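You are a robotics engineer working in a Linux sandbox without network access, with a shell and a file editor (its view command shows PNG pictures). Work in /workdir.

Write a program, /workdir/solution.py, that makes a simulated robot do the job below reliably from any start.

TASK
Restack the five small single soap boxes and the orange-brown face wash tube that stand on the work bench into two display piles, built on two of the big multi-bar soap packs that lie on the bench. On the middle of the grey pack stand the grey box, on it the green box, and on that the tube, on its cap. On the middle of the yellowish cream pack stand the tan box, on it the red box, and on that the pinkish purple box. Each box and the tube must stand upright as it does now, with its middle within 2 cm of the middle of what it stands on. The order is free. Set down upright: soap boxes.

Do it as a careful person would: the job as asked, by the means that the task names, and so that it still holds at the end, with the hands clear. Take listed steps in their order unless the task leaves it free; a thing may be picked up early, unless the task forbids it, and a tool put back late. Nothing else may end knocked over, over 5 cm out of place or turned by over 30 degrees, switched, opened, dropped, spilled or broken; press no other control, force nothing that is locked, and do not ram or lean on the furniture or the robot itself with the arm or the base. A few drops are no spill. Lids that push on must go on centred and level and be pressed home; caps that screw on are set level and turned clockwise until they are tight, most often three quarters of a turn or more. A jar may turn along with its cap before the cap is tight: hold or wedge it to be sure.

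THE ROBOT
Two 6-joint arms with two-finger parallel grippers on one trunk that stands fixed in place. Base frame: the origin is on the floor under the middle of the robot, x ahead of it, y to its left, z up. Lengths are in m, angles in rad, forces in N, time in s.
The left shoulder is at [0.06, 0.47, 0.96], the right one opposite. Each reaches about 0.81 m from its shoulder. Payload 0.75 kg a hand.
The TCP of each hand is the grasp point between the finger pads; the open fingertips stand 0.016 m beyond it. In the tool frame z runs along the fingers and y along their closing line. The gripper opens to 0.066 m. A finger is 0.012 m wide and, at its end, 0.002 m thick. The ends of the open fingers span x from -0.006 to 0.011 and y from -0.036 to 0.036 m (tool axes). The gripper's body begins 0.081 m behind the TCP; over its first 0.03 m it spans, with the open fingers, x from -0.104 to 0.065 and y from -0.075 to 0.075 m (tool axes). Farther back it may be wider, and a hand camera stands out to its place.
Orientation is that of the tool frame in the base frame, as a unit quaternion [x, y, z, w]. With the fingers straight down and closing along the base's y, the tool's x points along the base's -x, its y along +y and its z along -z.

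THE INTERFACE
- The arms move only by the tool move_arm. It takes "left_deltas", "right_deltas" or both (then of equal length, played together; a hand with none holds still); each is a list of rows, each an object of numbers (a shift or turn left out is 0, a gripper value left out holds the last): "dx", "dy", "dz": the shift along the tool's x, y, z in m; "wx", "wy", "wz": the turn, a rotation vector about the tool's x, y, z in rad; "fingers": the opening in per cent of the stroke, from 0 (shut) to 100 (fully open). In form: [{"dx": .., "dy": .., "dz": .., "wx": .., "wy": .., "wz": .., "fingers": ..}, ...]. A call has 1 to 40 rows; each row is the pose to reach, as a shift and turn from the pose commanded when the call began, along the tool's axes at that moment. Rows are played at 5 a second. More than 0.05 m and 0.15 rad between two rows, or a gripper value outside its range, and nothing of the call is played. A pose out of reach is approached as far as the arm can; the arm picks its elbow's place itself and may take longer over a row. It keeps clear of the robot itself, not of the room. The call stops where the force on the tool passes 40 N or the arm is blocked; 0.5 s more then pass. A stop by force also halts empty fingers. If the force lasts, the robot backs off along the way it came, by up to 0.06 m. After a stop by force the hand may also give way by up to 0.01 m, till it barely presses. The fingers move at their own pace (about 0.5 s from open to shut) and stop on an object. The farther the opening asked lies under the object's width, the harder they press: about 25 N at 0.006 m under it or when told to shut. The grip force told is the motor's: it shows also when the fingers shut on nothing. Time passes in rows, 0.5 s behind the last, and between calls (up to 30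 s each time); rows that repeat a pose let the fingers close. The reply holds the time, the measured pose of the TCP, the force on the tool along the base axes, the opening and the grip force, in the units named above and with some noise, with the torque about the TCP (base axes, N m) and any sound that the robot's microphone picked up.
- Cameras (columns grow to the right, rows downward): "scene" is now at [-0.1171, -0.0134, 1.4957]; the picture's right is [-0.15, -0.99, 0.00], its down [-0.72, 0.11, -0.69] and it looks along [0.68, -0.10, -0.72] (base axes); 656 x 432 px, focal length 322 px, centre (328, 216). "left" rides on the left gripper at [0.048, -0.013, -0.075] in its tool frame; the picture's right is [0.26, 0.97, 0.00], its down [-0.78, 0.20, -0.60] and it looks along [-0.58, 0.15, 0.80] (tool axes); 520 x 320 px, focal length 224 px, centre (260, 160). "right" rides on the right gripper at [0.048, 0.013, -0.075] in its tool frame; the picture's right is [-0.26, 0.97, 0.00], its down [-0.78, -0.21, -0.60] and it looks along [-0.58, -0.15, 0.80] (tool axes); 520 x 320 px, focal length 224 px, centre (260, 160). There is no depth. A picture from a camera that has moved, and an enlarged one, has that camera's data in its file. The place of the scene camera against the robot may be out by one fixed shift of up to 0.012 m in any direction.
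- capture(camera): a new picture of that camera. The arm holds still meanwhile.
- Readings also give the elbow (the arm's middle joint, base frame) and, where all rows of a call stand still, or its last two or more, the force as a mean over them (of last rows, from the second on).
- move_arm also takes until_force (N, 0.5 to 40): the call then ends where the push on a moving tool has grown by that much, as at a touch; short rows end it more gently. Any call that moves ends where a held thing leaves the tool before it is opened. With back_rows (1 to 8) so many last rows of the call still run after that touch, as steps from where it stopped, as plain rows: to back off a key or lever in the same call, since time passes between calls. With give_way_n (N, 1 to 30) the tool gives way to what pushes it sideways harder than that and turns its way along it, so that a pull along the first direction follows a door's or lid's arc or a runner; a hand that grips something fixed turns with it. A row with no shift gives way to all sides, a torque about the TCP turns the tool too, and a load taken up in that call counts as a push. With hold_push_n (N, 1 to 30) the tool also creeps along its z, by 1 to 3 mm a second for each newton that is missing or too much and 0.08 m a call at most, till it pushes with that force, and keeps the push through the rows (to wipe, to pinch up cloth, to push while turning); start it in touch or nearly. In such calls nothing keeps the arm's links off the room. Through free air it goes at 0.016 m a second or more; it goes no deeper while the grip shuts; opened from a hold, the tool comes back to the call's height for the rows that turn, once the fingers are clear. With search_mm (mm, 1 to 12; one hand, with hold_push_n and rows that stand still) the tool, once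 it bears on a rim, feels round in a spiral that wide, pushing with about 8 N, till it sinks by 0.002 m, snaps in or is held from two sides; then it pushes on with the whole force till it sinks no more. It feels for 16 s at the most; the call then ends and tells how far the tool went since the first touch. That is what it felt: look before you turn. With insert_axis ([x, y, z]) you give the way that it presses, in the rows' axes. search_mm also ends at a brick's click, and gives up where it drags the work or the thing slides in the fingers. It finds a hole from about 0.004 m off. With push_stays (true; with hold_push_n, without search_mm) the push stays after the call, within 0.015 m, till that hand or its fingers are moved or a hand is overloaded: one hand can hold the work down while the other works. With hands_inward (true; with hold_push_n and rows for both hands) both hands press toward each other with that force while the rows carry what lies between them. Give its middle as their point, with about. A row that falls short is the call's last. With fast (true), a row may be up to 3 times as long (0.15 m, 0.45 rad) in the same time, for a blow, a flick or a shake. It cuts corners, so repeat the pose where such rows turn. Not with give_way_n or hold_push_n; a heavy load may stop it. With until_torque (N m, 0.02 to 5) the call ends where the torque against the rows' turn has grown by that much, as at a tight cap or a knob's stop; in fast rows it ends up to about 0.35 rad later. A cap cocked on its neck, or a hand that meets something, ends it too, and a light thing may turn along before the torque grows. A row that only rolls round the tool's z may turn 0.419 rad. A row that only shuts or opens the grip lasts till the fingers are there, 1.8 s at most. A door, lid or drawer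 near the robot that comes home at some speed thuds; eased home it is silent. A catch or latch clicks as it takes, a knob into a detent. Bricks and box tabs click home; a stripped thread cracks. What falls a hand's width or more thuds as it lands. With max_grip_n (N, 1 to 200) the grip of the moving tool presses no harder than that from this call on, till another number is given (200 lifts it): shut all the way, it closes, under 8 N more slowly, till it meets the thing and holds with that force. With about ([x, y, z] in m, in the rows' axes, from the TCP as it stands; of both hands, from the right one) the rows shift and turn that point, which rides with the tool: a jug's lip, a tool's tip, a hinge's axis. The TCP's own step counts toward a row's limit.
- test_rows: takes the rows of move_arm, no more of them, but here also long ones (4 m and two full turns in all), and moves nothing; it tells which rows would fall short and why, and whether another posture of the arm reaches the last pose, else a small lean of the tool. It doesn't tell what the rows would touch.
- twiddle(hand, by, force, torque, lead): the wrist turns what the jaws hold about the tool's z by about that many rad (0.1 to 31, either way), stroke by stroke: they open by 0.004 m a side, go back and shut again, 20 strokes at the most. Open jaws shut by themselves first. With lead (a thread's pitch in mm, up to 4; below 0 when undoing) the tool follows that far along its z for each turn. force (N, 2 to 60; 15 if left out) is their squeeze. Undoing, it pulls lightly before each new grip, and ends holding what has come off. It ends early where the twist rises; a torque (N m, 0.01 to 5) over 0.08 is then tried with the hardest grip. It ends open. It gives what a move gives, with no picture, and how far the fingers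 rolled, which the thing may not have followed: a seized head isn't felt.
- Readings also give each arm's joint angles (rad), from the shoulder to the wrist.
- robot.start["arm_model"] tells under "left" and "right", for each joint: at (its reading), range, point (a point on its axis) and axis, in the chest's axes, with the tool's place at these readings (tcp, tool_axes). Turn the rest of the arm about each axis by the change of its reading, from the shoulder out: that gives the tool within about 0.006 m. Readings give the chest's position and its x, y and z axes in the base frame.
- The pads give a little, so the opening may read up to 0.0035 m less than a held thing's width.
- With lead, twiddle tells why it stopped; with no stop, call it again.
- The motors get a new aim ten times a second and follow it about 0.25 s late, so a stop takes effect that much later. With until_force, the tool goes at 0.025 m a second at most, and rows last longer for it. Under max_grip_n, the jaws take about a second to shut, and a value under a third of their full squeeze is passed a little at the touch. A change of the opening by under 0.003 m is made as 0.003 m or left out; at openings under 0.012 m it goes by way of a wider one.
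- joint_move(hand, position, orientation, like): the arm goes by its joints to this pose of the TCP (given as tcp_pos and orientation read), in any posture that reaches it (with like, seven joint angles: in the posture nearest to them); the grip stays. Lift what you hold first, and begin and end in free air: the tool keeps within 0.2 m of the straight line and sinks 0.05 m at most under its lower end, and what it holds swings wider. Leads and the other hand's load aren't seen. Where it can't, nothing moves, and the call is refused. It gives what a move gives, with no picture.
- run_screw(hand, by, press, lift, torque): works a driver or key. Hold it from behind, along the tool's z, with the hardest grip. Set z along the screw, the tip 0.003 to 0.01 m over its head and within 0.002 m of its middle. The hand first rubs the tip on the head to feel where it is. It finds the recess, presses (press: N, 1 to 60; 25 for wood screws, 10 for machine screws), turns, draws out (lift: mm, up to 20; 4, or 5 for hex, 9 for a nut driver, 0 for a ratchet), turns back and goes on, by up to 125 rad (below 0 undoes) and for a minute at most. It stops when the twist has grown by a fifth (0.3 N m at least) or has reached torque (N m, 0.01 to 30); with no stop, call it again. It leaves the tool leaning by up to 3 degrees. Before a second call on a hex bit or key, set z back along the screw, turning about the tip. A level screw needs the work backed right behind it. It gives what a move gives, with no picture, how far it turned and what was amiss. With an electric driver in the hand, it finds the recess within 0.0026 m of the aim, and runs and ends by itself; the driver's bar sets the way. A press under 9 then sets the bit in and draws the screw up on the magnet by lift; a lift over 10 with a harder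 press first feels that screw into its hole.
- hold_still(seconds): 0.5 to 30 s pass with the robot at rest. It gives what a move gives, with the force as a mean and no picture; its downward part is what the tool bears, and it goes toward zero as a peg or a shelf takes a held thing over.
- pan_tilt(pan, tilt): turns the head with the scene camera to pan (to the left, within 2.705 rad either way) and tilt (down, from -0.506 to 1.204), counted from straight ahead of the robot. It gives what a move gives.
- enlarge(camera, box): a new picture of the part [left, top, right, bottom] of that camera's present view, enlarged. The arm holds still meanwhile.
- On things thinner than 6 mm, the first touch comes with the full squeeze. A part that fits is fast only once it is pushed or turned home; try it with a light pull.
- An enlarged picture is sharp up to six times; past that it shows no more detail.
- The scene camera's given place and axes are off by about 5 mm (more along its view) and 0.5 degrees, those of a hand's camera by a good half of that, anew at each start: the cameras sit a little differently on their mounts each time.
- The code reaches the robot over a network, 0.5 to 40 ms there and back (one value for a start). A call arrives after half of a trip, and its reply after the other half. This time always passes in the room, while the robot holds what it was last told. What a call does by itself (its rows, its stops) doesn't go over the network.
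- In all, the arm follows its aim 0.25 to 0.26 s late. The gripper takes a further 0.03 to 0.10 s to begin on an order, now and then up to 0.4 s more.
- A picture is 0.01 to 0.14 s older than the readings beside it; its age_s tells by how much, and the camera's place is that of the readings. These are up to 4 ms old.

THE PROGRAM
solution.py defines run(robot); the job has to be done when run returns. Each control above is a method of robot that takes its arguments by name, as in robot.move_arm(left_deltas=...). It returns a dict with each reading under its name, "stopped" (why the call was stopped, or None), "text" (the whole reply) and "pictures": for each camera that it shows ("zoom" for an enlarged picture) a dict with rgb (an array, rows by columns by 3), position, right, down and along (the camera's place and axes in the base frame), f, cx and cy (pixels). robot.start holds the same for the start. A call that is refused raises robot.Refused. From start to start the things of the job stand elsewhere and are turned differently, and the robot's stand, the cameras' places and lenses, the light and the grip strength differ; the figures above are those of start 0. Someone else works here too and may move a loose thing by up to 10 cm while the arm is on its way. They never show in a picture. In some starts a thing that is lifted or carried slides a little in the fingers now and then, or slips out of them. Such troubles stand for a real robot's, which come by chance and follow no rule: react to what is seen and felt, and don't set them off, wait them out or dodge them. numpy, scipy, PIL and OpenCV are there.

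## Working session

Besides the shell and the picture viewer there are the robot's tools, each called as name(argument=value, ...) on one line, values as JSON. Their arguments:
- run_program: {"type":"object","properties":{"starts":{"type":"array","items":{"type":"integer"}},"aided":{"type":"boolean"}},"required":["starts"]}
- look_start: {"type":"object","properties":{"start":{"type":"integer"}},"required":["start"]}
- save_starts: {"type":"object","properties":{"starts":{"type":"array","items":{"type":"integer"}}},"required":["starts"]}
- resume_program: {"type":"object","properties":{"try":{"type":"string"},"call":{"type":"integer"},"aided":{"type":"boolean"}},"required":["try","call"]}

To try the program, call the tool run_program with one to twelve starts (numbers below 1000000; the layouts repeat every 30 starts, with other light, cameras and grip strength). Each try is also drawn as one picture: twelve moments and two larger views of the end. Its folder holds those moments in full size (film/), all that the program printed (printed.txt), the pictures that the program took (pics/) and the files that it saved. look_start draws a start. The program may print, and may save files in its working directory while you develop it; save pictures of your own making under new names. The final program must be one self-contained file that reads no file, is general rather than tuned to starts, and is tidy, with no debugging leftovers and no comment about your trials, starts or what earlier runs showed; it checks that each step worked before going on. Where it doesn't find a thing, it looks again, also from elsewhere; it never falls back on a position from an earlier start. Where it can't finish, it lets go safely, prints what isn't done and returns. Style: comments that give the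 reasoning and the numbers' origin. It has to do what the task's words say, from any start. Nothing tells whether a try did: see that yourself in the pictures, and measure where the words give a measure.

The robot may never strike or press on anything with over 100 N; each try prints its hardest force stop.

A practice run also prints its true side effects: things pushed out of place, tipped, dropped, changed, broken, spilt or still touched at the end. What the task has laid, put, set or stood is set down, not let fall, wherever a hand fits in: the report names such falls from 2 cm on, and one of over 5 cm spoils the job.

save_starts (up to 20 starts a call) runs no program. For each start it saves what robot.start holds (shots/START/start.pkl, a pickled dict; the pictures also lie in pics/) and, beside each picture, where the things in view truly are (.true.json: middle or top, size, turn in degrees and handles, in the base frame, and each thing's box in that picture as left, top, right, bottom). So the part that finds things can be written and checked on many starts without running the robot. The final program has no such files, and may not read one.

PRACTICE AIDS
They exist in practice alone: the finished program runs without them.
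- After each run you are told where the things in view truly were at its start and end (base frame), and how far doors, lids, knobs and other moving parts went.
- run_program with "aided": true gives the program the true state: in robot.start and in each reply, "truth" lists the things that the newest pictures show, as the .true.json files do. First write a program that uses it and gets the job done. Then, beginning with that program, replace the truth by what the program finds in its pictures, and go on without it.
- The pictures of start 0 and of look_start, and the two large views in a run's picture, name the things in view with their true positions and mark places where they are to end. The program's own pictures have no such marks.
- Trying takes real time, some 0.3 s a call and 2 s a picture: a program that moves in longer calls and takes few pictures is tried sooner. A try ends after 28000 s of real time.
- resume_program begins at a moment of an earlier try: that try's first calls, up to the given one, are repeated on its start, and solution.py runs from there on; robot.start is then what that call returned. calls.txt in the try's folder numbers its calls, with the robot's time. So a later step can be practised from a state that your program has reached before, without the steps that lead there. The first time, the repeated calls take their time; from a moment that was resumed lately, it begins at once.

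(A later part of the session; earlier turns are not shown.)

run_program(starts=[204,205,206,207,208,209])

```text
start 204: the program ran to its end; ended at 371 s after 475 calls; force stops 0; side effects: none; picture: runs/052_start204/film.png
truly, at the start (base frame, m): menthol soap box middle [0.369, 0.105, 0.882], turned 90.0 degrees; dusty rose soap pack middle [0.589, 0.122, 0.879], turned -21.0 degrees; shea soap box middle [0.374, -0.098, 0.882], turned 90.0 degrees; dusty lemon soap pack middle [0.495, -0.106, 0.878], turned 47.0 degrees; aloe soap box middle [0.471, 0.129, 0.882], turned 90.0 degrees; tulsi soap box middle [0.432, -0.306, 0.882], turned 90.0 degrees; honey soap box middle [0.529, -0.315, 0.882], turned 90.0 degrees; clay face wash tube middle [0.439, 0.356, 0.935], turned -144.0 degrees
truly, at the end (base frame, m): menthol soap box middle [0.59, 0.121, 0.941], turned 122.0 degrees; dusty rose soap pack middle [0.589, 0.122, 0.879], turned -21.0 degrees; shea soap box middle [0.496, -0.106, 0.938], turned 92.0 degrees; dusty lemon soap pack middle [0.495, -0.106, 0.878], turned 47.0 degrees; aloe soap box middle [0.59, 0.122, 1.005], turned 138.0 degrees; tulsi soap box middle [0.497, -0.105, 1.002], turned -88.0 degrees; honey soap box middle [0.5, -0.105, 1.066], turned 91.0 degrees; clay face wash tube middle [0.591, 0.123, 1.122], turned 115.0 degrees
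truly, parts that move: stamp's sprung foot slides from 0 (shut) to 12 (open) mm: -0 at the start, -0 to -0 on the way, -0 at the end; spray bottle trigger turns from 0 (shut) to 20 (open) degrees: -0 at the start, -0 to -0 on the way, -0 at the end; scan key slides from 0 (shut) to 2 (open) mm: -0 at the start, -0 to -0 on the way, -0 at the end; kitchen scale tare button slides from 0 (shut) to 2 (open) mm: -0 at the start, -0 to -0 on the way, -0 at the end; print key slides from 0 (shut) to 2 (open) mm: -0 at the start, -0 to -0 on the way, -0 at the end; top pedestal drawer slides from 0 (shut) to 455 (open) mm: 0 at the start, 0 to 0 on the way, 0 at the end
Both piles stand.

start 205: the program ran to its end; ended at 427 s after 500 calls; force stops 0; side effects: none; picture: runs/052_start205/film.png
truly, at the start (base frame, m): menthol soap box middle [0.376, 0.251, 0.882], turned 90.0 degrees; dusty rose soap pack middle [0.535, 0.276, 0.879], turned 134.0 degrees; shea soap box middle [0.363, -0.015, 0.882], turned 90.0 degrees; dusty lemon soap pack middle [0.493, 0.006, 0.878], turned 153.0 degrees; aloe soap box middle [0.318, 0.373, 0.882], turned 90.0 degrees; tulsi soap box middle [0.413, -0.204, 0.882], turned 90.0 degrees; honey soap box middle [0.475, -0.37, 0.882], turned 90.0 degrees; clay face wash tube middle [0.475, 0.433, 0.935], turned 81.0 degrees; shelf care card middle [0.62, -0.17, 0.85], turned -90.0 degrees
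truly, at the end (base frame, m): menthol soap box middle [0.537, 0.275, 0.941], turned 90.0 degrees; dusty rose soap pack middle [0.535, 0.276, 0.879], turned 134.0 degrees; shea soap box middle [0.497, 0.006, 0.938], turned 94.0 degrees; dusty lemon soap pack middle [0.493, 0.006, 0.878], turned 153.0 degrees; aloe soap box middle [0.539, 0.274, 1.005], turned -90.0 degrees; tulsi soap box middle [0.497, 0.008, 1.002], turned 71.0 degrees; honey soap box middle [0.501, 0.008, 1.066], turned -124.0 degrees; clay face wash tube middle [0.54, 0.275, 1.122], turned 112.0 degrees
truly, parts that move: stamp's sprung foot slides from 0 (shut) to 12 (open) mm: -0 at the start, -0 to -0 on the way, -0 at the end; scan key slides from 0 (shut) to 2 (open) mm: -0 at the start, -0 to -0 on the way, -0 at the end; print key slides from 0 (shut) to 2 (open) mm: -0 at the start, -0 to -0 on the way, -0 at the end; spray bottle trigger turns from 0 (shut) to 20 (open) degrees: -0 at the start, -0 to -0 on the way, -0 at the end; kitchen scale tare button slides from 0 (shut) to 2 (open) mm: -0 at the start, -0 to -0 on the way, -0 at the end; top pedestal drawer slides from 0 (shut) to 455 (open) mm: 0 at the start, 0 to 0 on the way, 0 at the end; label printer lid turns from 0 (shut) to 105 (open) degrees: -0 at the start, -0 to -0 on the way, -0 at the end
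Both piles stand.

start 206: the program ran to its end; ended at 413 s after 502 calls; force stops 0; side effects: none; picture: runs/052_start206/film.png
truly, at the start (base frame, m): menthol soap box middle [0.46, 0.196, 0.882], turned 90.0 degrees; dusty rose soap pack middle [0.635, 0.232, 0.879], turned 96.0 degrees; shea soap box middle [0.434, 0.044, 0.882], turned 90.0 degrees; dusty lemon soap pack middle [0.508, -0.129, 0.878], turned -110.0 degrees; aloe soap box middle [0.564, 0.349, 0.882], turned 90.0 degrees; tulsi soap box middle [0.523, -0.293, 0.882], turned 90.0 degrees; honey soap box middle [0.578, -0.428, 0.882], turned 90.0 degrees; clay face wash tube middle [0.555, 0.445, 0.935], turned 158.0 degrees
truly, at the end (base frame, m): menthol soap box middle [0.635, 0.231, 0.941], turned 126.0 degrees; dusty rose soap pack middle [0.635, 0.232, 0.879], turned 96.0 degrees; shea soap box middle [0.509, -0.129, 0.938], turned 56.0 degrees; dusty lemon soap pack middle [0.508, -0.129, 0.878], turned -110.0 degrees; aloe soap box middle [0.635, 0.231, 1.005], turned -53.0 degrees; tulsi soap box middle [0.508, -0.127, 1.002], turned 56.0 degrees; honey soap box middle [0.509, -0.125, 1.066], turned 56.0 degrees; clay face wash tube middle [0.634, 0.231, 1.122], turned 127.0 degrees
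truly, parts that move: stamp's sprung foot slides from 0 (shut) to 12 (open) mm: -0 at the start, -0 to -0 on the way, -0 at the end; scan key slides from 0 (shut) to 2 (open) mm: -0 at the start, -0 to -0 on the way, -0 at the end; spray bottle trigger turns from 0 (shut) to 20 (open) degrees: -0 at the start, -0 to -0 on the way, -0 at the end; print key slides from 0 (shut) to 2 (open) mm: -0 at the start, -0 to -0 on the way, -0 at the end; top pedestal drawer slides from 0 (shut) to 455 (open) mm: 0 at the start, 0 to 0 on the way, 0 at the end; label printer lid turns from 0 (shut) to 105 (open) degrees: -0 at the start, -0 to -0 on the way, -0 at the end
Both piles stand.

start 207: the program ran to its end; ended at 389 s after 445 calls; force stops 0; side effects: none; picture: runs/052_start207/film.png
truly, at the start (base frame, m): menthol soap box middle [0.395, 0.155, 0.882], turned 90.0 degrees; dusty rose soap pack middle [0.582, 0.115, 0.879], turned 146.0 degrees; shea soap box middle [0.437, -0.051, 0.882], turned 90.0 degrees; dusty lemon soap pack middle [0.585, -0.14, 0.878], turned 166.0 degrees; aloe soap box middle [0.474, 0.25, 0.882], turned 90.0 degrees; tulsi soap box middle [0.455, -0.267, 0.882], turned 90.0 degrees; honey soap box middle [0.532, -0.429, 0.882], turned 90.0 degrees; clay face wash tube middle [0.564, 0.373, 0.935], turned 109.0 degrees
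truly, at the end (base frame, m): menthol soap box middle [0.584, 0.112, 0.941], turned 132.0 degrees; dusty rose soap pack middle [0.582, 0.115, 0.879], turned 146.0 degrees; shea soap box middle [0.587, -0.139, 0.938], turned 53.0 degrees; dusty lemon soap pack middle [0.585, -0.14, 0.878], turned 166.0 degrees; aloe soap box middle [0.586, 0.112, 1.005], turned 131.0 degrees; tulsi soap box middle [0.59, -0.139, 1.002], turned 54.0 degrees; honey soap box middle [0.595, -0.14, 1.066], turned 53.0 degrees; clay face wash tube middle [0.588, 0.112, 1.122], turned 109.0 degrees
truly, parts that move: stamp's sprung foot slides from 0 (shut) to 12 (open) mm: -0 at the start, -0 to -0 on the way, -0 at the end; spray bottle trigger turns from 0 (shut) to 20 (open) degrees: -0 at the start, -0 to -0 on the way, -0 at the end; kitchen scale tare button slides from 0 (shut) to 2 (open) mm: -0 at the start, -0 to -0 on the way, -0 at the end; scan key slides from 0 (shut) to 2 (open) mm: -0 at the start, -0 to -0 on the way, -0 at the end; print key slides from 0 (shut) to 2 (open) mm: -0 at the start, -0 to -0 on the way, -0 at the end; label printer lid turns from 0 (shut) to 105 (open) degrees: -0 at the start, -0 to -0 on the way, -0 at the end; top pedestal drawer slides from 0 (shut) to 455 (open) mm: 0 at the start, 0 to 0 on the way, 0 at the end
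Both piles stand.

start 208: the program ran to its end; ended at 386 s after 446 calls; force stops 0; side effects: none; picture: runs/052_start208/film.png
truly, at the start (base frame, m): menthol soap box middle [0.416, 0.216, 0.882], turned 90.0 degrees; dusty rose soap pack middle [0.519, 0.265, 0.879], turned -8.0 degrees; shea soap box middle [0.338, -0.17, 0.882], turned 90.0 degrees; dusty lemon soap pack middle [0.477, 0.026, 0.878], turned -107.0 degrees; aloe soap box middle [0.391, 0.385, 0.882], turned 90.0 degrees; tulsi soap box middle [0.413, -0.235, 0.882], turned 90.0 degrees; honey soap box middle [0.354, -0.3, 0.882], turned 90.0 degrees; clay face wash tube middle [0.538, 0.518, 0.935], turned -77.0 degrees
truly, at the end (base frame, m): menthol soap box middle [0.519, 0.264, 0.941], turned 128.0 degrees; dusty rose soap pack middle [0.519, 0.265, 0.879], turned -8.0 degrees; shea soap box middle [0.477, 0.026, 0.938], turned 80.0 degrees; dusty lemon soap pack middle [0.477, 0.026, 0.878], turned -107.0 degrees; aloe soap box middle [0.523, 0.263, 1.005], turned -51.0 degrees; tulsi soap box middle [0.478, 0.029, 1.002], turned -115.0 degrees; honey soap box middle [0.482, 0.028, 1.066], turned -123.0 degrees; clay face wash tube middle [0.522, 0.263, 1.122], turned -67.0 degrees
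truly, parts that move: stamp's sprung foot slides from 0 (shut) to 12 (open) mm: -0 at the start, -0 to -0 on the way, -0 at the end; scan key slides from 0 (shut) to 2 (open) mm: -0 at the start, -0 to -0 on the way, -0 at the end; spray bottle trigger turns from 0 (shut) to 20 (open) degrees: -0 at the start, -0 to -0 on the way, -0 at the end; top pedestal drawer slides from 0 (shut) to 455 (open) mm: 0 at the start, 0 to 0 on the way, 0 at the end
Both piles stand.

start 209: the program ran to its end; ended at 386 s after 464 calls; force stops 0; side effects: none; picture: runs/052_start209/film.png
truly, at the start (base frame, m): menthol soap box middle [0.358, 0.176, 0.882], turned 90.0 degrees; dusty rose soap pack middle [0.461, 0.042, 0.879], turned 96.0 degrees; shea soap box middle [0.362, -0.134, 0.882], turned 90.0 degrees; dusty lemon soap pack middle [0.504, -0.097, 0.878], turned 140.0 degrees; aloe soap box middle [0.495, 0.183, 0.882], turned 90.0 degrees; tulsi soap box middle [0.475, -0.313, 0.882], turned 90.0 degrees; honey soap box middle [0.5, -0.431, 0.882], turned 90.0 degrees; clay face wash tube middle [0.517, 0.458, 0.935], turned -116.0 degrees; shelf care card middle [0.62, -0.27, 0.85], turned -90.0 degrees; sticky herbal soap pack middle [0.68, -0.08, 0.878], turned 90.0 degrees
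truly, at the end (base frame, m): menthol soap box middle [0.462, 0.04, 0.941], turned 97.0 degrees; dusty rose soap pack middle [0.461, 0.042, 0.879], turned 96.0 degrees; shea soap box middle [0.51, -0.095, 0.938], turned 87.0 degrees; dusty lemon soap pack middle [0.504, -0.097, 0.878], turned 140.0 degrees; aloe soap box middle [0.465, 0.038, 1.005], turned 105.0 degrees; tulsi soap box middle [0.515, -0.094, 1.002], turned -107.0 degrees; honey soap box middle [0.509, -0.091, 1.066], turned -123.0 degrees; clay face wash tube middle [0.469, 0.037, 1.122], turned 87.0 degrees
truly, parts that move: stamp's sprung foot slides from 0 (shut) to 12 (open) mm: -0 at the start, -0 to -0 on the way, -0 at the end; scan key slides from 0 (shut) to 2 (open) mm: -0 at the start, -0 to -0 on the way, -0 at the end; label printer lid turns from 0 (shut) to 105 (open) degrees: -0 at the start, -0 to -0 on the way, -0 at the end; print key slides from 0 (shut) to 2 (open) mm: -0 at the start, -0 to -0 on the way, -0 at the end; kitchen scale tare button slides from 0 (shut) to 2 (open) mm: -0 at the start, -0 to -0 on the way, -0 at the end; spray bottle trigger turns from 0 (shut) to 20 (open) degrees: -0 at the start, -0 to -0 on the way, -0 at the end; top pedestal drawer slides from 0 (shut) to 455 (open) mm: 0 at the start, 0 to 0 on the way, 0 at the end
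Both piles stand.
```

run_program(starts=[210,211,212,213,214,215])

```text
start 210: the program ran to its end; ended at 385 s after 445 calls; force stops 0; side effects: none; picture: runs/053_start210/film.png
truly, at the start (base frame, m): menthol soap box middle [0.377, -0.016, 0.882], turned 90.0 degrees; dusty rose soap pack middle [0.574, 0.137, 0.879], turned 41.0 degrees; shea soap box middle [0.471, -0.322, 0.882], turned 90.0 degrees; dusty lemon soap pack middle [0.536, -0.131, 0.878], turned 138.0 degrees; aloe soap box middle [0.446, 0.018, 0.882], turned 90.0 degrees; tulsi soap box middle [0.564, -0.326, 0.882], turned 90.0 degrees; honey soap box middle [0.436, -0.502, 0.882], turned 90.0 degrees; clay face wash tube middle [0.486, 0.326, 0.935], turned -5.0 degrees
truly, at the end (base frame, m): menthol soap box middle [0.574, 0.135, 0.941], turned 131.0 degrees; dusty rose soap pack middle [0.574, 0.137, 0.879], turned 41.0 degrees; shea soap box middle [0.538, -0.129, 0.938], turned 56.0 degrees; dusty lemon soap pack middle [0.536, -0.131, 0.878], turned 138.0 degrees; aloe soap box middle [0.575, 0.135, 1.005], turned 131.0 degrees; tulsi soap box middle [0.539, -0.129, 1.002], turned 56.0 degrees; honey soap box middle [0.54, -0.127, 1.066], turned -109.0 degrees; clay face wash tube middle [0.576, 0.134, 1.122], turned 26.0 degrees
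truly, parts that move: stamp's sprung foot slides from 0 (shut) to 12 (open) mm: -0 at the start, -0 to -0 on the way, -0 at the end; kitchen scale tare button slides from 0 (shut) to 2 (open) mm: -0 at the start, -0 to -0 on the way, -0 at the end; spray bottle trigger turns from 0 (shut) to 20 (open) degrees: -0 at the start, -0 to -0 on the way, -0 at the end; scan key slides from 0 (shut) to 2 (open) mm: -0 at the start, -0 to -0 on the way, -0 at the end; print key slides from 0 (shut) to 2 (open) mm: -0 at the start, -0 to -0 on the way, -0 at the end; top pedestal drawer slides from 0 (shut) to 455 (open) mm: 0 at the start, 0 to 0 on the way, 0 at the end
Both piles stand.

start 211: the program ran to its end; ended at 477 s after 566 calls; force stops 0; side effects: none; picture: runs/053_start211/film.png
truly, at the start (base frame, m): menthol soap box middle [0.385, 0.236, 0.882], turned 90.0 degrees; dusty rose soap pack middle [0.476, 0.096, 0.879], turned 117.0 degrees; shea soap box middle [0.388, -0.039, 0.882], turned 90.0 degrees; dusty lemon soap pack middle [0.5, -0.134, 0.878], turned 3.0 degrees; aloe soap box middle [0.528, 0.317, 0.882], turned 90.0 degrees; tulsi soap box middle [0.4, -0.205, 0.882], turned 90.0 degrees; honey soap box middle [0.4, -0.32, 0.882], turned 90.0 degrees; clay face wash tube middle [0.528, 0.401, 0.935], turned -170.0 degrees
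truly, at the end (base frame, m): menthol soap box middle [0.477, 0.094, 0.941], turned 110.0 degrees; dusty rose soap pack middle [0.476, 0.096, 0.879], turned 117.0 degrees; shea soap box middle [0.5, -0.133, 0.938], turned 62.0 degrees; dusty lemon soap pack middle [0.5, -0.134, 0.878], turned 3.0 degrees; aloe soap box middle [0.478, 0.094, 1.005], turned -69.0 degrees; tulsi soap box middle [0.5, -0.134, 1.002], turned 48.0 degrees; honey soap box middle [0.501, -0.134, 1.066], turned 47.0 degrees; clay face wash tube middle [0.477, 0.093, 1.122], turned 105.0 degrees
truly, parts that move: stamp's sprung foot slides from 0 (shut) to 12 (open) mm: -0 at the start, -0 to -0 on the way, -0 at the end; kitchen scale tare button slides from 0 (shut) to 2 (open) mm: -0 at the start, -0 to -0 on the way, -0 at the end; spray bottle trigger turns from 0 (shut) to 20 (open) degrees: -0 at the start, -0 to -0 on the way, -0 at the end; scan key slides from 0 (shut) to 2 (open) mm: -0 at the start, -0 to -0 on the way, -0 at the end; print key slides from 0 (shut) to 2 (open) mm: -0 at the start, -0 to -0 on the way, -0 at the end; top pedestal drawer slides from 0 (shut) to 455 (open) mm: 0 at the start, 0 to 0 on the way, 0 at the end
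Trouble: the left arm fell short (stopped in row 6 (left hand): the held thing left the tool; the commanded pose is now the measured one).
Trouble: the left arm fell short (stopped in row 15 (left hand): the held thing left the tool; the commanded pose is now the measured one).
Both piles stand.

start 212: the program ran to its end; ended at 496 s after 550 calls; force stops 0; side effects: none; picture: runs/053_start212/film.png
truly, at the start (base frame, m): menthol soap box middle [0.384, 0.163, 0.882], turned 90.0 degrees; dusty rose soap pack middle [0.464, 0.139, 0.879], turned -178.0 degrees; shea soap box middle [0.366, -0.171, 0.882], turned 90.0 degrees; dusty lemon soap pack middle [0.566, -0.114, 0.878], turned 148.0 degrees; aloe soap box middle [0.472, 0.335, 0.882], turned 90.0 degrees; tulsi soap box middle [0.521, -0.26, 0.882], turned 90.0 degrees; honey soap box middle [0.559, -0.367, 0.882], turned 90.0 degrees; clay face wash tube middle [0.579, 0.169, 0.935], turned -14.0 degrees
truly, at the end (base frame, m): menthol soap box middle [0.465, 0.139, 0.941], turned -57.0 degrees; dusty rose soap pack middle [0.464, 0.139, 0.879], turned -178.0 degrees; shea soap box middle [0.57, -0.113, 0.938], turned 58.0 degrees; dusty lemon soap pack middle [0.566, -0.114, 0.878], turned 148.0 degrees; aloe soap box middle [0.465, 0.14, 1.005], turned -57.0 degrees; tulsi soap box middle [0.57, -0.112, 1.002], turned -115.0 degrees; honey soap box middle [0.573, -0.112, 1.066], turned -130.0 degrees; clay face wash tube middle [0.466, 0.139, 1.122], turned -4.0 degrees
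truly, parts that move: stamp's sprung foot slides from 0 (shut) to 12 (open) mm: -0 at the start, -0 to -0 on the way, -0 at the end; scan key slides from 0 (shut) to 2 (open) mm: -0 at the start, -0 to -0 on the way, -0 at the end; kitchen scale tare button slides from 0 (shut) to 2 (open) mm: -0 at the start, -0 to -0 on the way, -0 at the end; print key slides from 0 (shut) to 2 (open) mm: -0 at the start, -0 to -0 on the way, -0 at the end; top pedestal drawer slides from 0 (shut) to 455 (open) mm: 0 at the start, 0 to 0 on the way, 0 at the end; label printer lid turns from 0 (shut) to 105 (open) degrees: -0 at the start, -0 to -0 on the way, -0 at the end; spray bottle trigger turns from 0 (shut) to 20 (open) degrees: -0 at the start, -0 to -0 on the way, -0 at the end
Both piles stand.

start 213: the program ran to its end; ended at 491 s after 593 calls; force stops 0; side effects: none; picture: runs/053_start213/film.png
truly, at the start (base frame, m): menthol soap box middle [0.476, 0.185, 0.882], turned 90.0 degrees; dusty rose soap pack middle [0.614, 0.162, 0.879], turned 100.0 degrees; shea soap box middle [0.457, -0.073, 0.882], turned 90.0 degrees; dusty lemon soap pack middle [0.606, -0.03, 0.878], turned 113.0 degrees; aloe soap box middle [0.527, 0.428, 0.882], turned 90.0 degrees; tulsi soap box middle [0.421, -0.224, 0.882], turned 90.0 degrees; honey soap box middle [0.605, -0.274, 0.882], turned 90.0 degrees; clay face wash tube middle [0.614, 0.511, 0.935], turned -14.0 degrees
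truly, at the end (base frame, m): menthol soap box middle [0.615, 0.162, 0.941], turned 123.0 degrees; dusty rose soap pack middle [0.614, 0.162, 0.879], turned 100.0 degrees; shea soap box middle [0.608, -0.03, 0.938], turned 54.0 degrees; dusty lemon soap pack middle [0.606, -0.03, 0.878], turned 113.0 degrees; aloe soap box middle [0.618, 0.162, 1.005], turned -56.0 degrees; tulsi soap box middle [0.61, -0.03, 1.002], turned 54.0 degrees; honey soap box middle [0.611, -0.029, 1.066], turned -134.0 degrees; clay face wash tube middle [0.62, 0.163, 1.122], turned -48.0 degrees
truly, parts that move: stamp's sprung foot slides from 0 (shut) to 12 (open) mm: -0 at the start, -0 to -0 on the way, -0 at the end; scan key slides from 0 (shut) to 2 (open) mm: -0 at the start, -0 to -0 on the way, -0 at the end; spray bottle trigger turns from 0 (shut) to 20 (open) degrees: -0 at the start, -0 to -0 on the way, -0 at the end; kitchen scale tare button slides from 0 (shut) to 2 (open) mm: -0 at the start, -0 to -0 on the way, -0 at the end; print key slides from 0 (shut) to 2 (open) mm: -0 at the start, -0 to -0 on the way, -0 at the end; label printer lid turns from 0 (shut) to 105 (open) degrees: -0 at the start, -0 to -0 on the way, -0 at the end; top pedestal drawer slides from 0 (shut) to 455 (open) mm: 0 at the start, 0 to 0 on the way, 0 at the end
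Trouble: the left arm fell short (stopped in row 9 (left hand): the held thing left the tool; the commanded pose is now the measured one).
Trouble: the right hand is held back.
Both piles stand.

start 214: the program ran to its end; ended at 374 s after 456 calls; force stops 0; side effects: none; picture: runs/053_start214/film.png
truly, at the start (base frame, m): menthol soap box middle [0.386, 0.065, 0.882], turned 90.0 degrees; dusty rose soap pack middle [0.505, 0.027, 0.879], turned -88.0 degrees; shea soap box middle [0.424, -0.087, 0.882], turned 90.0 degrees; dusty lemon soap pack middle [0.541, -0.184, 0.878], turned -107.0 degrees; aloe soap box middle [0.437, 0.328, 0.882], turned 90.0 degrees; tulsi soap box middle [0.428, -0.288, 0.882], turned 90.0 degrees; honey soap box middle [0.498, -0.336, 0.882], turned 90.0 degrees; clay face wash tube middle [0.564, 0.428, 0.935], turned -179.0 degrees
truly, at the end (base frame, m): menthol soap box middle [0.505, 0.025, 0.941], turned 93.0 degrees; dusty rose soap pack middle [0.505, 0.027, 0.879], turned -88.0 degrees; shea soap box middle [0.543, -0.183, 0.938], turned 66.0 degrees; dusty lemon soap pack middle [0.541, -0.184, 0.878], turned -107.0 degrees; aloe soap box middle [0.506, 0.024, 1.005], turned -72.0 degrees; tulsi soap box middle [0.543, -0.182, 1.002], turned -129.0 degrees; honey soap box middle [0.544, -0.183, 1.066], turned 58.0 degrees; clay face wash tube middle [0.507, 0.023, 1.122], turned 27.0 degrees
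truly, parts that move: stamp's sprung foot slides from 0 (shut) to 12 (open) mm: -0 at the start, -0 to -0 on the way, -0 at the end; kitchen scale tare button slides from 0 (shut) to 2 (open) mm: -0 at the start, -0 to -0 on the way, -0 at the end; scan key slides from 0 (shut) to 2 (open) mm: -0 at the start, -0 to -0 on the way, -0 at the end; spray bottle trigger turns from 0 (shut) to 20 (open) degrees: -0 at the start, -0 to -0 on the way, -0 at the end; print key slides from 0 (shut) to 2 (open) mm: -0 at the start, -0 to -0 on the way, -0 at the end; top pedestal drawer slides from 0 (shut) to 455 (open) mm: 0 at the start, 0 to 0 on the way, 0 at the end
Both piles stand.

start 215: the program ran to its end; ended at 436 s after 518 calls; force stops 0; side effects: none; picture: runs/053_start215/film.png
truly, at the start (base frame, m): menthol soap box middle [0.384, 0.073, 0.882], turned 90.0 degrees; dusty rose soap pack middle [0.497, -0.039, 0.879], turned 121.0 degrees; shea soap box middle [0.308, -0.195, 0.882], turned 90.0 degrees; dusty lemon soap pack middle [0.5, -0.17, 0.878], turned 90.0 degrees; aloe soap box middle [0.354, 0.197, 0.882], turned 90.0 degrees; tulsi soap box middle [0.515, -0.344, 0.882], turned 90.0 degrees; honey soap box middle [0.385, -0.48, 0.882], turned 90.0 degrees; clay face wash tube middle [0.444, 0.366, 0.935], turned -105.0 degrees; shelf care card middle [0.62, -0.32, 0.85], turned -90.0 degrees; sticky herbal soap pack middle [0.68, -0.13, 0.878], turned 90.0 degrees
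truly, at the end (base frame, m): menthol soap box middle [0.5, -0.038, 0.941], turned 69.0 degrees; dusty rose soap pack middle [0.497, -0.039, 0.879], turned 121.0 degrees; shea soap box middle [0.503, -0.169, 0.938], turned 60.0 degrees; dusty lemon soap pack middle [0.5, -0.17, 0.878], turned 90.0 degrees; aloe soap box middle [0.501, -0.037, 1.005], turned -104.0 degrees; tulsi soap box middle [0.506, -0.169, 1.002], turned 60.0 degrees; honey soap box middle [0.508, -0.167, 1.066], turned -113.0 degrees; clay face wash tube middle [0.503, -0.037, 1.122], turned 114.0 degrees
truly, parts that move: stamp's sprung foot slides from 0 (shut) to 12 (open) mm: -0 at the start, -0 to -0 on the way, -0 at the end; label printer lid turns from 0 (shut) to 105 (open) degrees: -0 at the start, -0 to -0 on the way, -0 at the end; scan key slides from 0 (shut) to 2 (open) mm: -0 at the start, -0 to -0 on the way, -0 at the end; kitchen scale tare button slides from 0 (shut) to 2 (open) mm: -0 at the start, -0 to -0 on the way, -0 at the end; print key slides from 0 (shut) to 2 (open) mm: -0 at the start, -0 to -0 on the way, -0 at the end; top pedestal drawer slides from 0 (shut) to 455 (open) mm: 0 at the start, 0 to 0 on the way, 0 at the end; spray bottle trigger turns from 0 (shut) to 20 (open) degrees: -0 at the start, -0 to -0 on the way, -0 at the end
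Both piles stand.
```

run_program(starts=[216,217,218,219,220,221])

```text
start 216: the program ran to its end; ended at 409 s after 461 calls; force stops 0; side effects: none; picture: runs/054_start216/film.png
truly, at the start (base frame, m): menthol soap box middle [0.346, 0.163, 0.882], turned 90.0 degrees; dusty rose soap pack middle [0.54, 0.15, 0.879], turned 142.0 degrees; shea soap box middle [0.354, -0.096, 0.882], turned 90.0 degrees; dusty lemon soap pack middle [0.465, -0.083, 0.878], turned -35.0 degrees; aloe soap box middle [0.43, 0.189, 0.882], turned 90.0 degrees; tulsi soap box middle [0.365, -0.331, 0.882], turned 90.0 degrees; honey soap box middle [0.457, -0.426, 0.882], turned 90.0 degrees; clay face wash tube middle [0.513, 0.37, 0.935], turned -134.0 degrees
truly, at the end (base frame, m): menthol soap box middle [0.542, 0.147, 0.941], turned -52.0 degrees; dusty rose soap pack middle [0.54, 0.15, 0.879], turned 142.0 degrees; shea soap box middle [0.468, -0.083, 0.938], turned 101.0 degrees; dusty lemon soap pack middle [0.465, -0.083, 0.878], turned -35.0 degrees; aloe soap box middle [0.546, 0.149, 1.005], turned 120.0 degrees; tulsi soap box middle [0.47, -0.081, 1.002], turned -95.0 degrees; honey soap box middle [0.474, -0.081, 1.066], turned -102.0 degrees; clay face wash tube middle [0.546, 0.147, 1.122], turned 105.0 degrees
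truly, parts that move: stamp's sprung foot slides from 0 (shut) to 12 (open) mm: -0 at the start, -0 to -0 on the way, -0 at the end; scan key slides from 0 (shut) to 2 (open) mm: -0 at the start, -0 to -0 on the way, -0 at the end; print key slides from 0 (shut) to 2 (open) mm: -0 at the start, -0 to -0 on the way, -0 at the end; spray bottle trigger turns from 0 (shut) to 20 (open) degrees: -0 at the start, -0 to -0 on the way, -0 at the end; kitchen scale tare button slides from 0 (shut) to 2 (open) mm: -0 at the start, -0 to -0 on the way, -0 at the end; top pedestal drawer slides from 0 (shut) to 455 (open) mm: 0 at the start, 0 to 0 on the way, 0 at the end
Both piles stand.

start 217: the program ran to its end; ended at 410 s after 459 calls; force stops 0; side effects: none; picture: runs/054_start217/film.png
truly, at the start (base frame, m): menthol soap box middle [0.367, 0.015, 0.882], turned 90.0 degrees; dusty rose soap pack middle [0.476, 0.051, 0.879], turned 115.0 degrees; shea soap box middle [0.321, -0.178, 0.882], turned 90.0 degrees; dusty lemon soap pack middle [0.488, -0.132, 0.878], turned 22.0 degrees; aloe soap box middle [0.392, 0.293, 0.882], turned 90.0 degrees; tulsi soap box middle [0.318, -0.373, 0.882], turned 90.0 degrees; honey soap box middle [0.436, -0.391, 0.882], turned 90.0 degrees; clay face wash tube middle [0.476, 0.358, 0.935], turned 67.0 degrees; shelf care card middle [0.62, -0.32, 0.85], turned -90.0 degrees; sticky herbal soap pack middle [0.68, -0.13, 0.878], turned 90.0 degrees
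truly, at the end (base frame, m): menthol soap box middle [0.477, 0.051, 0.941], turned 62.0 degrees; dusty rose soap pack middle [0.476, 0.051, 0.879], turned 114.0 degrees; shea soap box middle [0.489, -0.131, 0.938], turned -128.0 degrees; dusty lemon soap pack middle [0.488, -0.132, 0.878], turned 22.0 degrees; aloe soap box middle [0.479, 0.05, 1.005], turned -95.0 degrees; tulsi soap box middle [0.492, -0.129, 1.002], turned -129.0 degrees; honey soap box middle [0.495, -0.13, 1.066], turned 59.0 degrees; clay face wash tube middle [0.48, 0.05, 1.122], turned -87.0 degrees; self-inking stamp middle [0.62, -0.47, 0.894], turned -90.0 degrees
truly, parts that move: stamp's sprung foot slides from 0 (shut) to 12 (open) mm: -0 at the start, -0 to -0 on the way, -0 at the end; kitchen scale tare button slides from 0 (shut) to 2 (open) mm: -0 at the start, -0 to -0 on the way, -0 at the end; spray bottle trigger turns from 0 (shut) to 20 (open) degrees: -0 at the start, -0 to -0 on the way, -0 at the end; scan key slides from 0 (shut) to 2 (open) mm: -0 at the start, -0 to -0 on the way, -0 at the end; print key slides from 0 (shut) to 2 (open) mm: -0 at the start, -0 to -0 on the way, -0 at the end; top pedestal drawer slides from 0 (shut) to 455 (open) mm: 0 at the start, 0 to 0 on the way, 0 at the end
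Both piles stand.

start 218: the program ran to its end; ended at 500 s after 500 calls; force stops 0; side effects: none; picture: runs/054_start218/film.png
truly, at the start (base frame, m): menthol soap box middle [0.454, 0.031, 0.882], turned 90.0 degrees; dusty rose soap pack middle [0.612, 0.068, 0.879], turned -159.0 degrees; shea soap box middle [0.424, -0.197, 0.882], turned 90.0 degrees; dusty lemon soap pack middle [0.606, -0.119, 0.878], turned 11.0 degrees; aloe soap box middle [0.436, 0.229, 0.882], turned 90.0 degrees; tulsi soap box middle [0.576, -0.269, 0.882], turned 90.0 degrees; honey soap box middle [0.49, -0.465, 0.882], turned 90.0 degrees; clay face wash tube middle [0.527, 0.347, 0.935], turned -26.0 degrees
truly, at the end (base frame, m): menthol soap box middle [0.613, 0.067, 0.941], turned 126.0 degrees; dusty rose soap pack middle [0.612, 0.068, 0.879], turned -159.0 degrees; shea soap box middle [0.61, -0.119, 0.938], turned 63.0 degrees; dusty lemon soap pack middle [0.606, -0.119, 0.878], turned 11.0 degrees; aloe soap box middle [0.616, 0.067, 1.005], turned -54.0 degrees; tulsi soap box middle [0.614, -0.119, 1.002], turned 48.0 degrees; honey soap box middle [0.618, -0.12, 1.066], turned 41.0 degrees; clay face wash tube middle [0.618, 0.068, 1.122], turned -150.0 degrees
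truly, parts that move: stamp's sprung foot slides from 0 (shut) to 12 (open) mm: -0 at the start, -0 to -0 on the way, -0 at the end; kitchen scale tare button slides from 0 (shut) to 2 (open) mm: -0 at the start, -0 to -0 on the way, -0 at the end; scan key slides from 0 (shut) to 2 (open) mm: -0 at the start, -0 to -0 on the way, -0 at the end; print key slides from 0 (shut) to 2 (open) mm: -0 at the start, -0 to -0 on the way, -0 at the end; top pedestal drawer slides from 0 (shut) to 455 (open) mm: 0 at the start, 0 to 0 on the way, 0 at the end; spray bottle trigger turns from 0 (shut) to 20 (open) degrees: -0 at the start, -0 to -0 on the way, -0 at the end
Both piles stand.

start 219: the program ran to its end; ended at 406 s after 444 calls; force stops 0; side effects: none; picture: runs/054_start219/film.png
truly, at the start (base frame, m): menthol soap box middle [0.463, 0.02, 0.882], turned 90.0 degrees; dusty rose soap pack middle [0.444, 0.153, 0.879], turned 7.0 degrees; shea soap box middle [0.394, -0.071, 0.882], turned 90.0 degrees; dusty lemon soap pack middle [0.502, -0.137, 0.878], turned 165.0 degrees; aloe soap box middle [0.342, 0.218, 0.882], turned 90.0 degrees; tulsi soap box middle [0.361, -0.282, 0.882], turned 90.0 degrees; honey soap box middle [0.507, -0.362, 0.882], turned 90.0 degrees; clay face wash tube middle [0.445, 0.452, 0.935], turned 172.0 degrees
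truly, at the end (base frame, m): menthol soap box middle [0.444, 0.152, 0.941], turned 60.0 degrees; dusty rose soap pack middle [0.444, 0.153, 0.879], turned 7.0 degrees; shea soap box middle [0.505, -0.135, 0.938], turned 60.0 degrees; dusty lemon soap pack middle [0.502, -0.137, 0.878], turned 165.0 degrees; aloe soap box middle [0.445, 0.152, 1.005], turned 61.0 degrees; tulsi soap box middle [0.508, -0.135, 1.002], turned 60.0 degrees; honey soap box middle [0.51, -0.135, 1.066], turned -128.0 degrees; clay face wash tube middle [0.449, 0.151, 1.122], turned -171.0 degrees
truly, parts that move: stamp's sprung foot slides from 0 (shut) to 12 (open) mm: -0 at the start, -0 to -0 on the way, -0 at the end; print key slides from 0 (shut) to 2 (open) mm: -0 at the start, -0 to -0 on the way, -0 at the end; label printer lid turns from 0 (shut) to 105 (open) degrees: -0 at the start, -0 to -0 on the way, -0 at the end; kitchen scale tare button slides from 0 (shut) to 2 (open) mm: -0 at the start, -0 to -0 on the way, -0 at the end; scan key slides from 0 (shut) to 2 (open) mm: -0 at the start, -0 to -0 on the way, -0 at the end; spray bottle trigger turns from 0 (shut) to 20 (open) degrees: -0 at the start, -0 to -0 on the way, -0 at the end; top pedestal drawer slides from 0 (shut) to 455 (open) mm: 0 at the start, 0 to 0 on the way, 0 at the end
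Both piles stand.

start 220: the program ran to its end; ended at 475 s after 534 calls; force stops 0; side effects: none; picture: runs/054_start220/film.png
truly, at the start (base frame, m): menthol soap box middle [0.314, 0.1, 0.882], turned 90.0 degrees; dusty rose soap pack middle [0.481, 0.139, 0.879], turned 154.0 degrees; shea soap box middle [0.312, -0.114, 0.882], turned 90.0 degrees; dusty lemon soap pack middle [0.496, -0.037, 0.878], turned 28.0 degrees; aloe soap box middle [0.312, 0.337, 0.882], turned 90.0 degrees; tulsi soap box middle [0.396, -0.122, 0.882], turned 90.0 degrees; honey soap box middle [0.538, -0.264, 0.882], turned 90.0 degrees; clay face wash tube middle [0.419, 0.312, 0.935], turned -105.0 degrees; shelf care card middle [0.62, -0.17, 0.85], turned -90.0 degrees
truly, at the end (base frame, m): menthol soap box middle [0.482, 0.136, 0.941], turned -55.0 degrees; dusty rose soap pack middle [0.481, 0.139, 0.879], turned 154.0 degrees; shea soap box middle [0.497, -0.035, 0.938], turned 65.0 degrees; dusty lemon soap pack middle [0.496, -0.037, 0.878], turned 28.0 degrees; aloe soap box middle [0.486, 0.137, 1.005], turned 117.0 degrees; tulsi soap box middle [0.5, -0.034, 1.002], turned 80.0 degrees; honey soap box middle [0.491, -0.032, 1.066], turned -107.0 degrees; clay face wash tube middle [0.487, 0.137, 1.122], turned -78.0 degrees
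truly, parts that move: stamp's sprung foot slides from 0 (shut) to 12 (open) mm: -0 at the start, -0 to -0 on the way, -0 at the end; scan key slides from 0 (shut) to 2 (open) mm: -0 at the start, -0 to -0 on the way, -0 at the end; kitchen scale tare button slides from 0 (shut) to 2 (open) mm: -0 at the start, -0 to -0 on the way, -0 at the end; print key slides from 0 (shut) to 2 (open) mm: -0 at the start, -0 to -0 on the way, -0 at the end; top pedestal drawer slides from 0 (shut) to 455 (open) mm: 0 at the start, 0 to 0 on the way, 0 at the end; label printer lid turns from 0 (shut) to 105 (open) degrees: -0 at the start, -0 to -0 on the way, -0 at the end
Trouble: the purple box is no longer firm in the fingers.
Both piles stand.

start 221: the program ran to its end; ended at 444 s after 508 calls; force stops 0; side effects: none; picture: runs/054_start221/film.png
truly, at the start (base frame, m): menthol soap box middle [0.384, 0.005, 0.882], turned 90.0 degrees; dusty rose soap pack middle [0.523, 0.144, 0.879], turned -79.0 degrees; shea soap box middle [0.527, -0.156, 0.882], turned 90.0 degrees; dusty lemon soap pack middle [0.565, -0.017, 0.878], turned 35.0 degrees; aloe soap box middle [0.397, 0.213, 0.882], turned 90.0 degrees; tulsi soap box middle [0.445, -0.301, 0.882], turned 90.0 degrees; honey soap box middle [0.538, -0.404, 0.882], turned 90.0 degrees; clay face wash tube middle [0.545, 0.275, 0.935], turned 6.0 degrees
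truly, at the end (base frame, m): menthol soap box middle [0.524, 0.142, 0.941], turned 109.0 degrees; dusty rose soap pack middle [0.523, 0.144, 0.879], turned -79.0 degrees; shea soap box middle [0.567, -0.015, 0.938], turned 49.0 degrees; dusty lemon soap pack middle [0.565, -0.017, 0.878], turned 35.0 degrees; aloe soap box middle [0.525, 0.143, 1.005], turned 117.0 degrees; tulsi soap box middle [0.57, -0.015, 1.002], turned -131.0 degrees; honey soap box middle [0.574, -0.015, 1.066], turned 49.0 degrees; clay face wash tube middle [0.526, 0.144, 1.122], turned -80.0 degrees
truly, parts that move: stamp's sprung foot slides from 0 (shut) to 12 (open) mm: -0 at the start, -0 to -0 on the way, -0 at the end; label printer lid turns from 0 (shut) to 105 (open) degrees: -0 at the start, -0 to -0 on the way, -0 at the end; scan key slides from 0 (shut) to 2 (open) mm: -0 at the start, -0 to -0 on the way, -0 at the end; kitchen scale tare button slides from 0 (shut) to 2 (open) mm: -0 at the start, -0 to -0 on the way, -0 at the end; top pedestal drawer slides from 0 (shut) to 455 (open) mm: 0 at the start, 0 to 0 on the way, 0 at the end; print key slides from 0 (shut) to 2 (open) mm: -0 at the start, -0 to -0 on the way, -0 at the end; spray bottle trigger turns from 0 (shut) to 20 (open) degrees: -0 at the start, -0 to -0 on the way, -0 at the end
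Trouble: the left arm fell short (stopped in row 7 (left hand): the held thing left the tool; the commanded pose is now the measured one).
Both piles stand.
```

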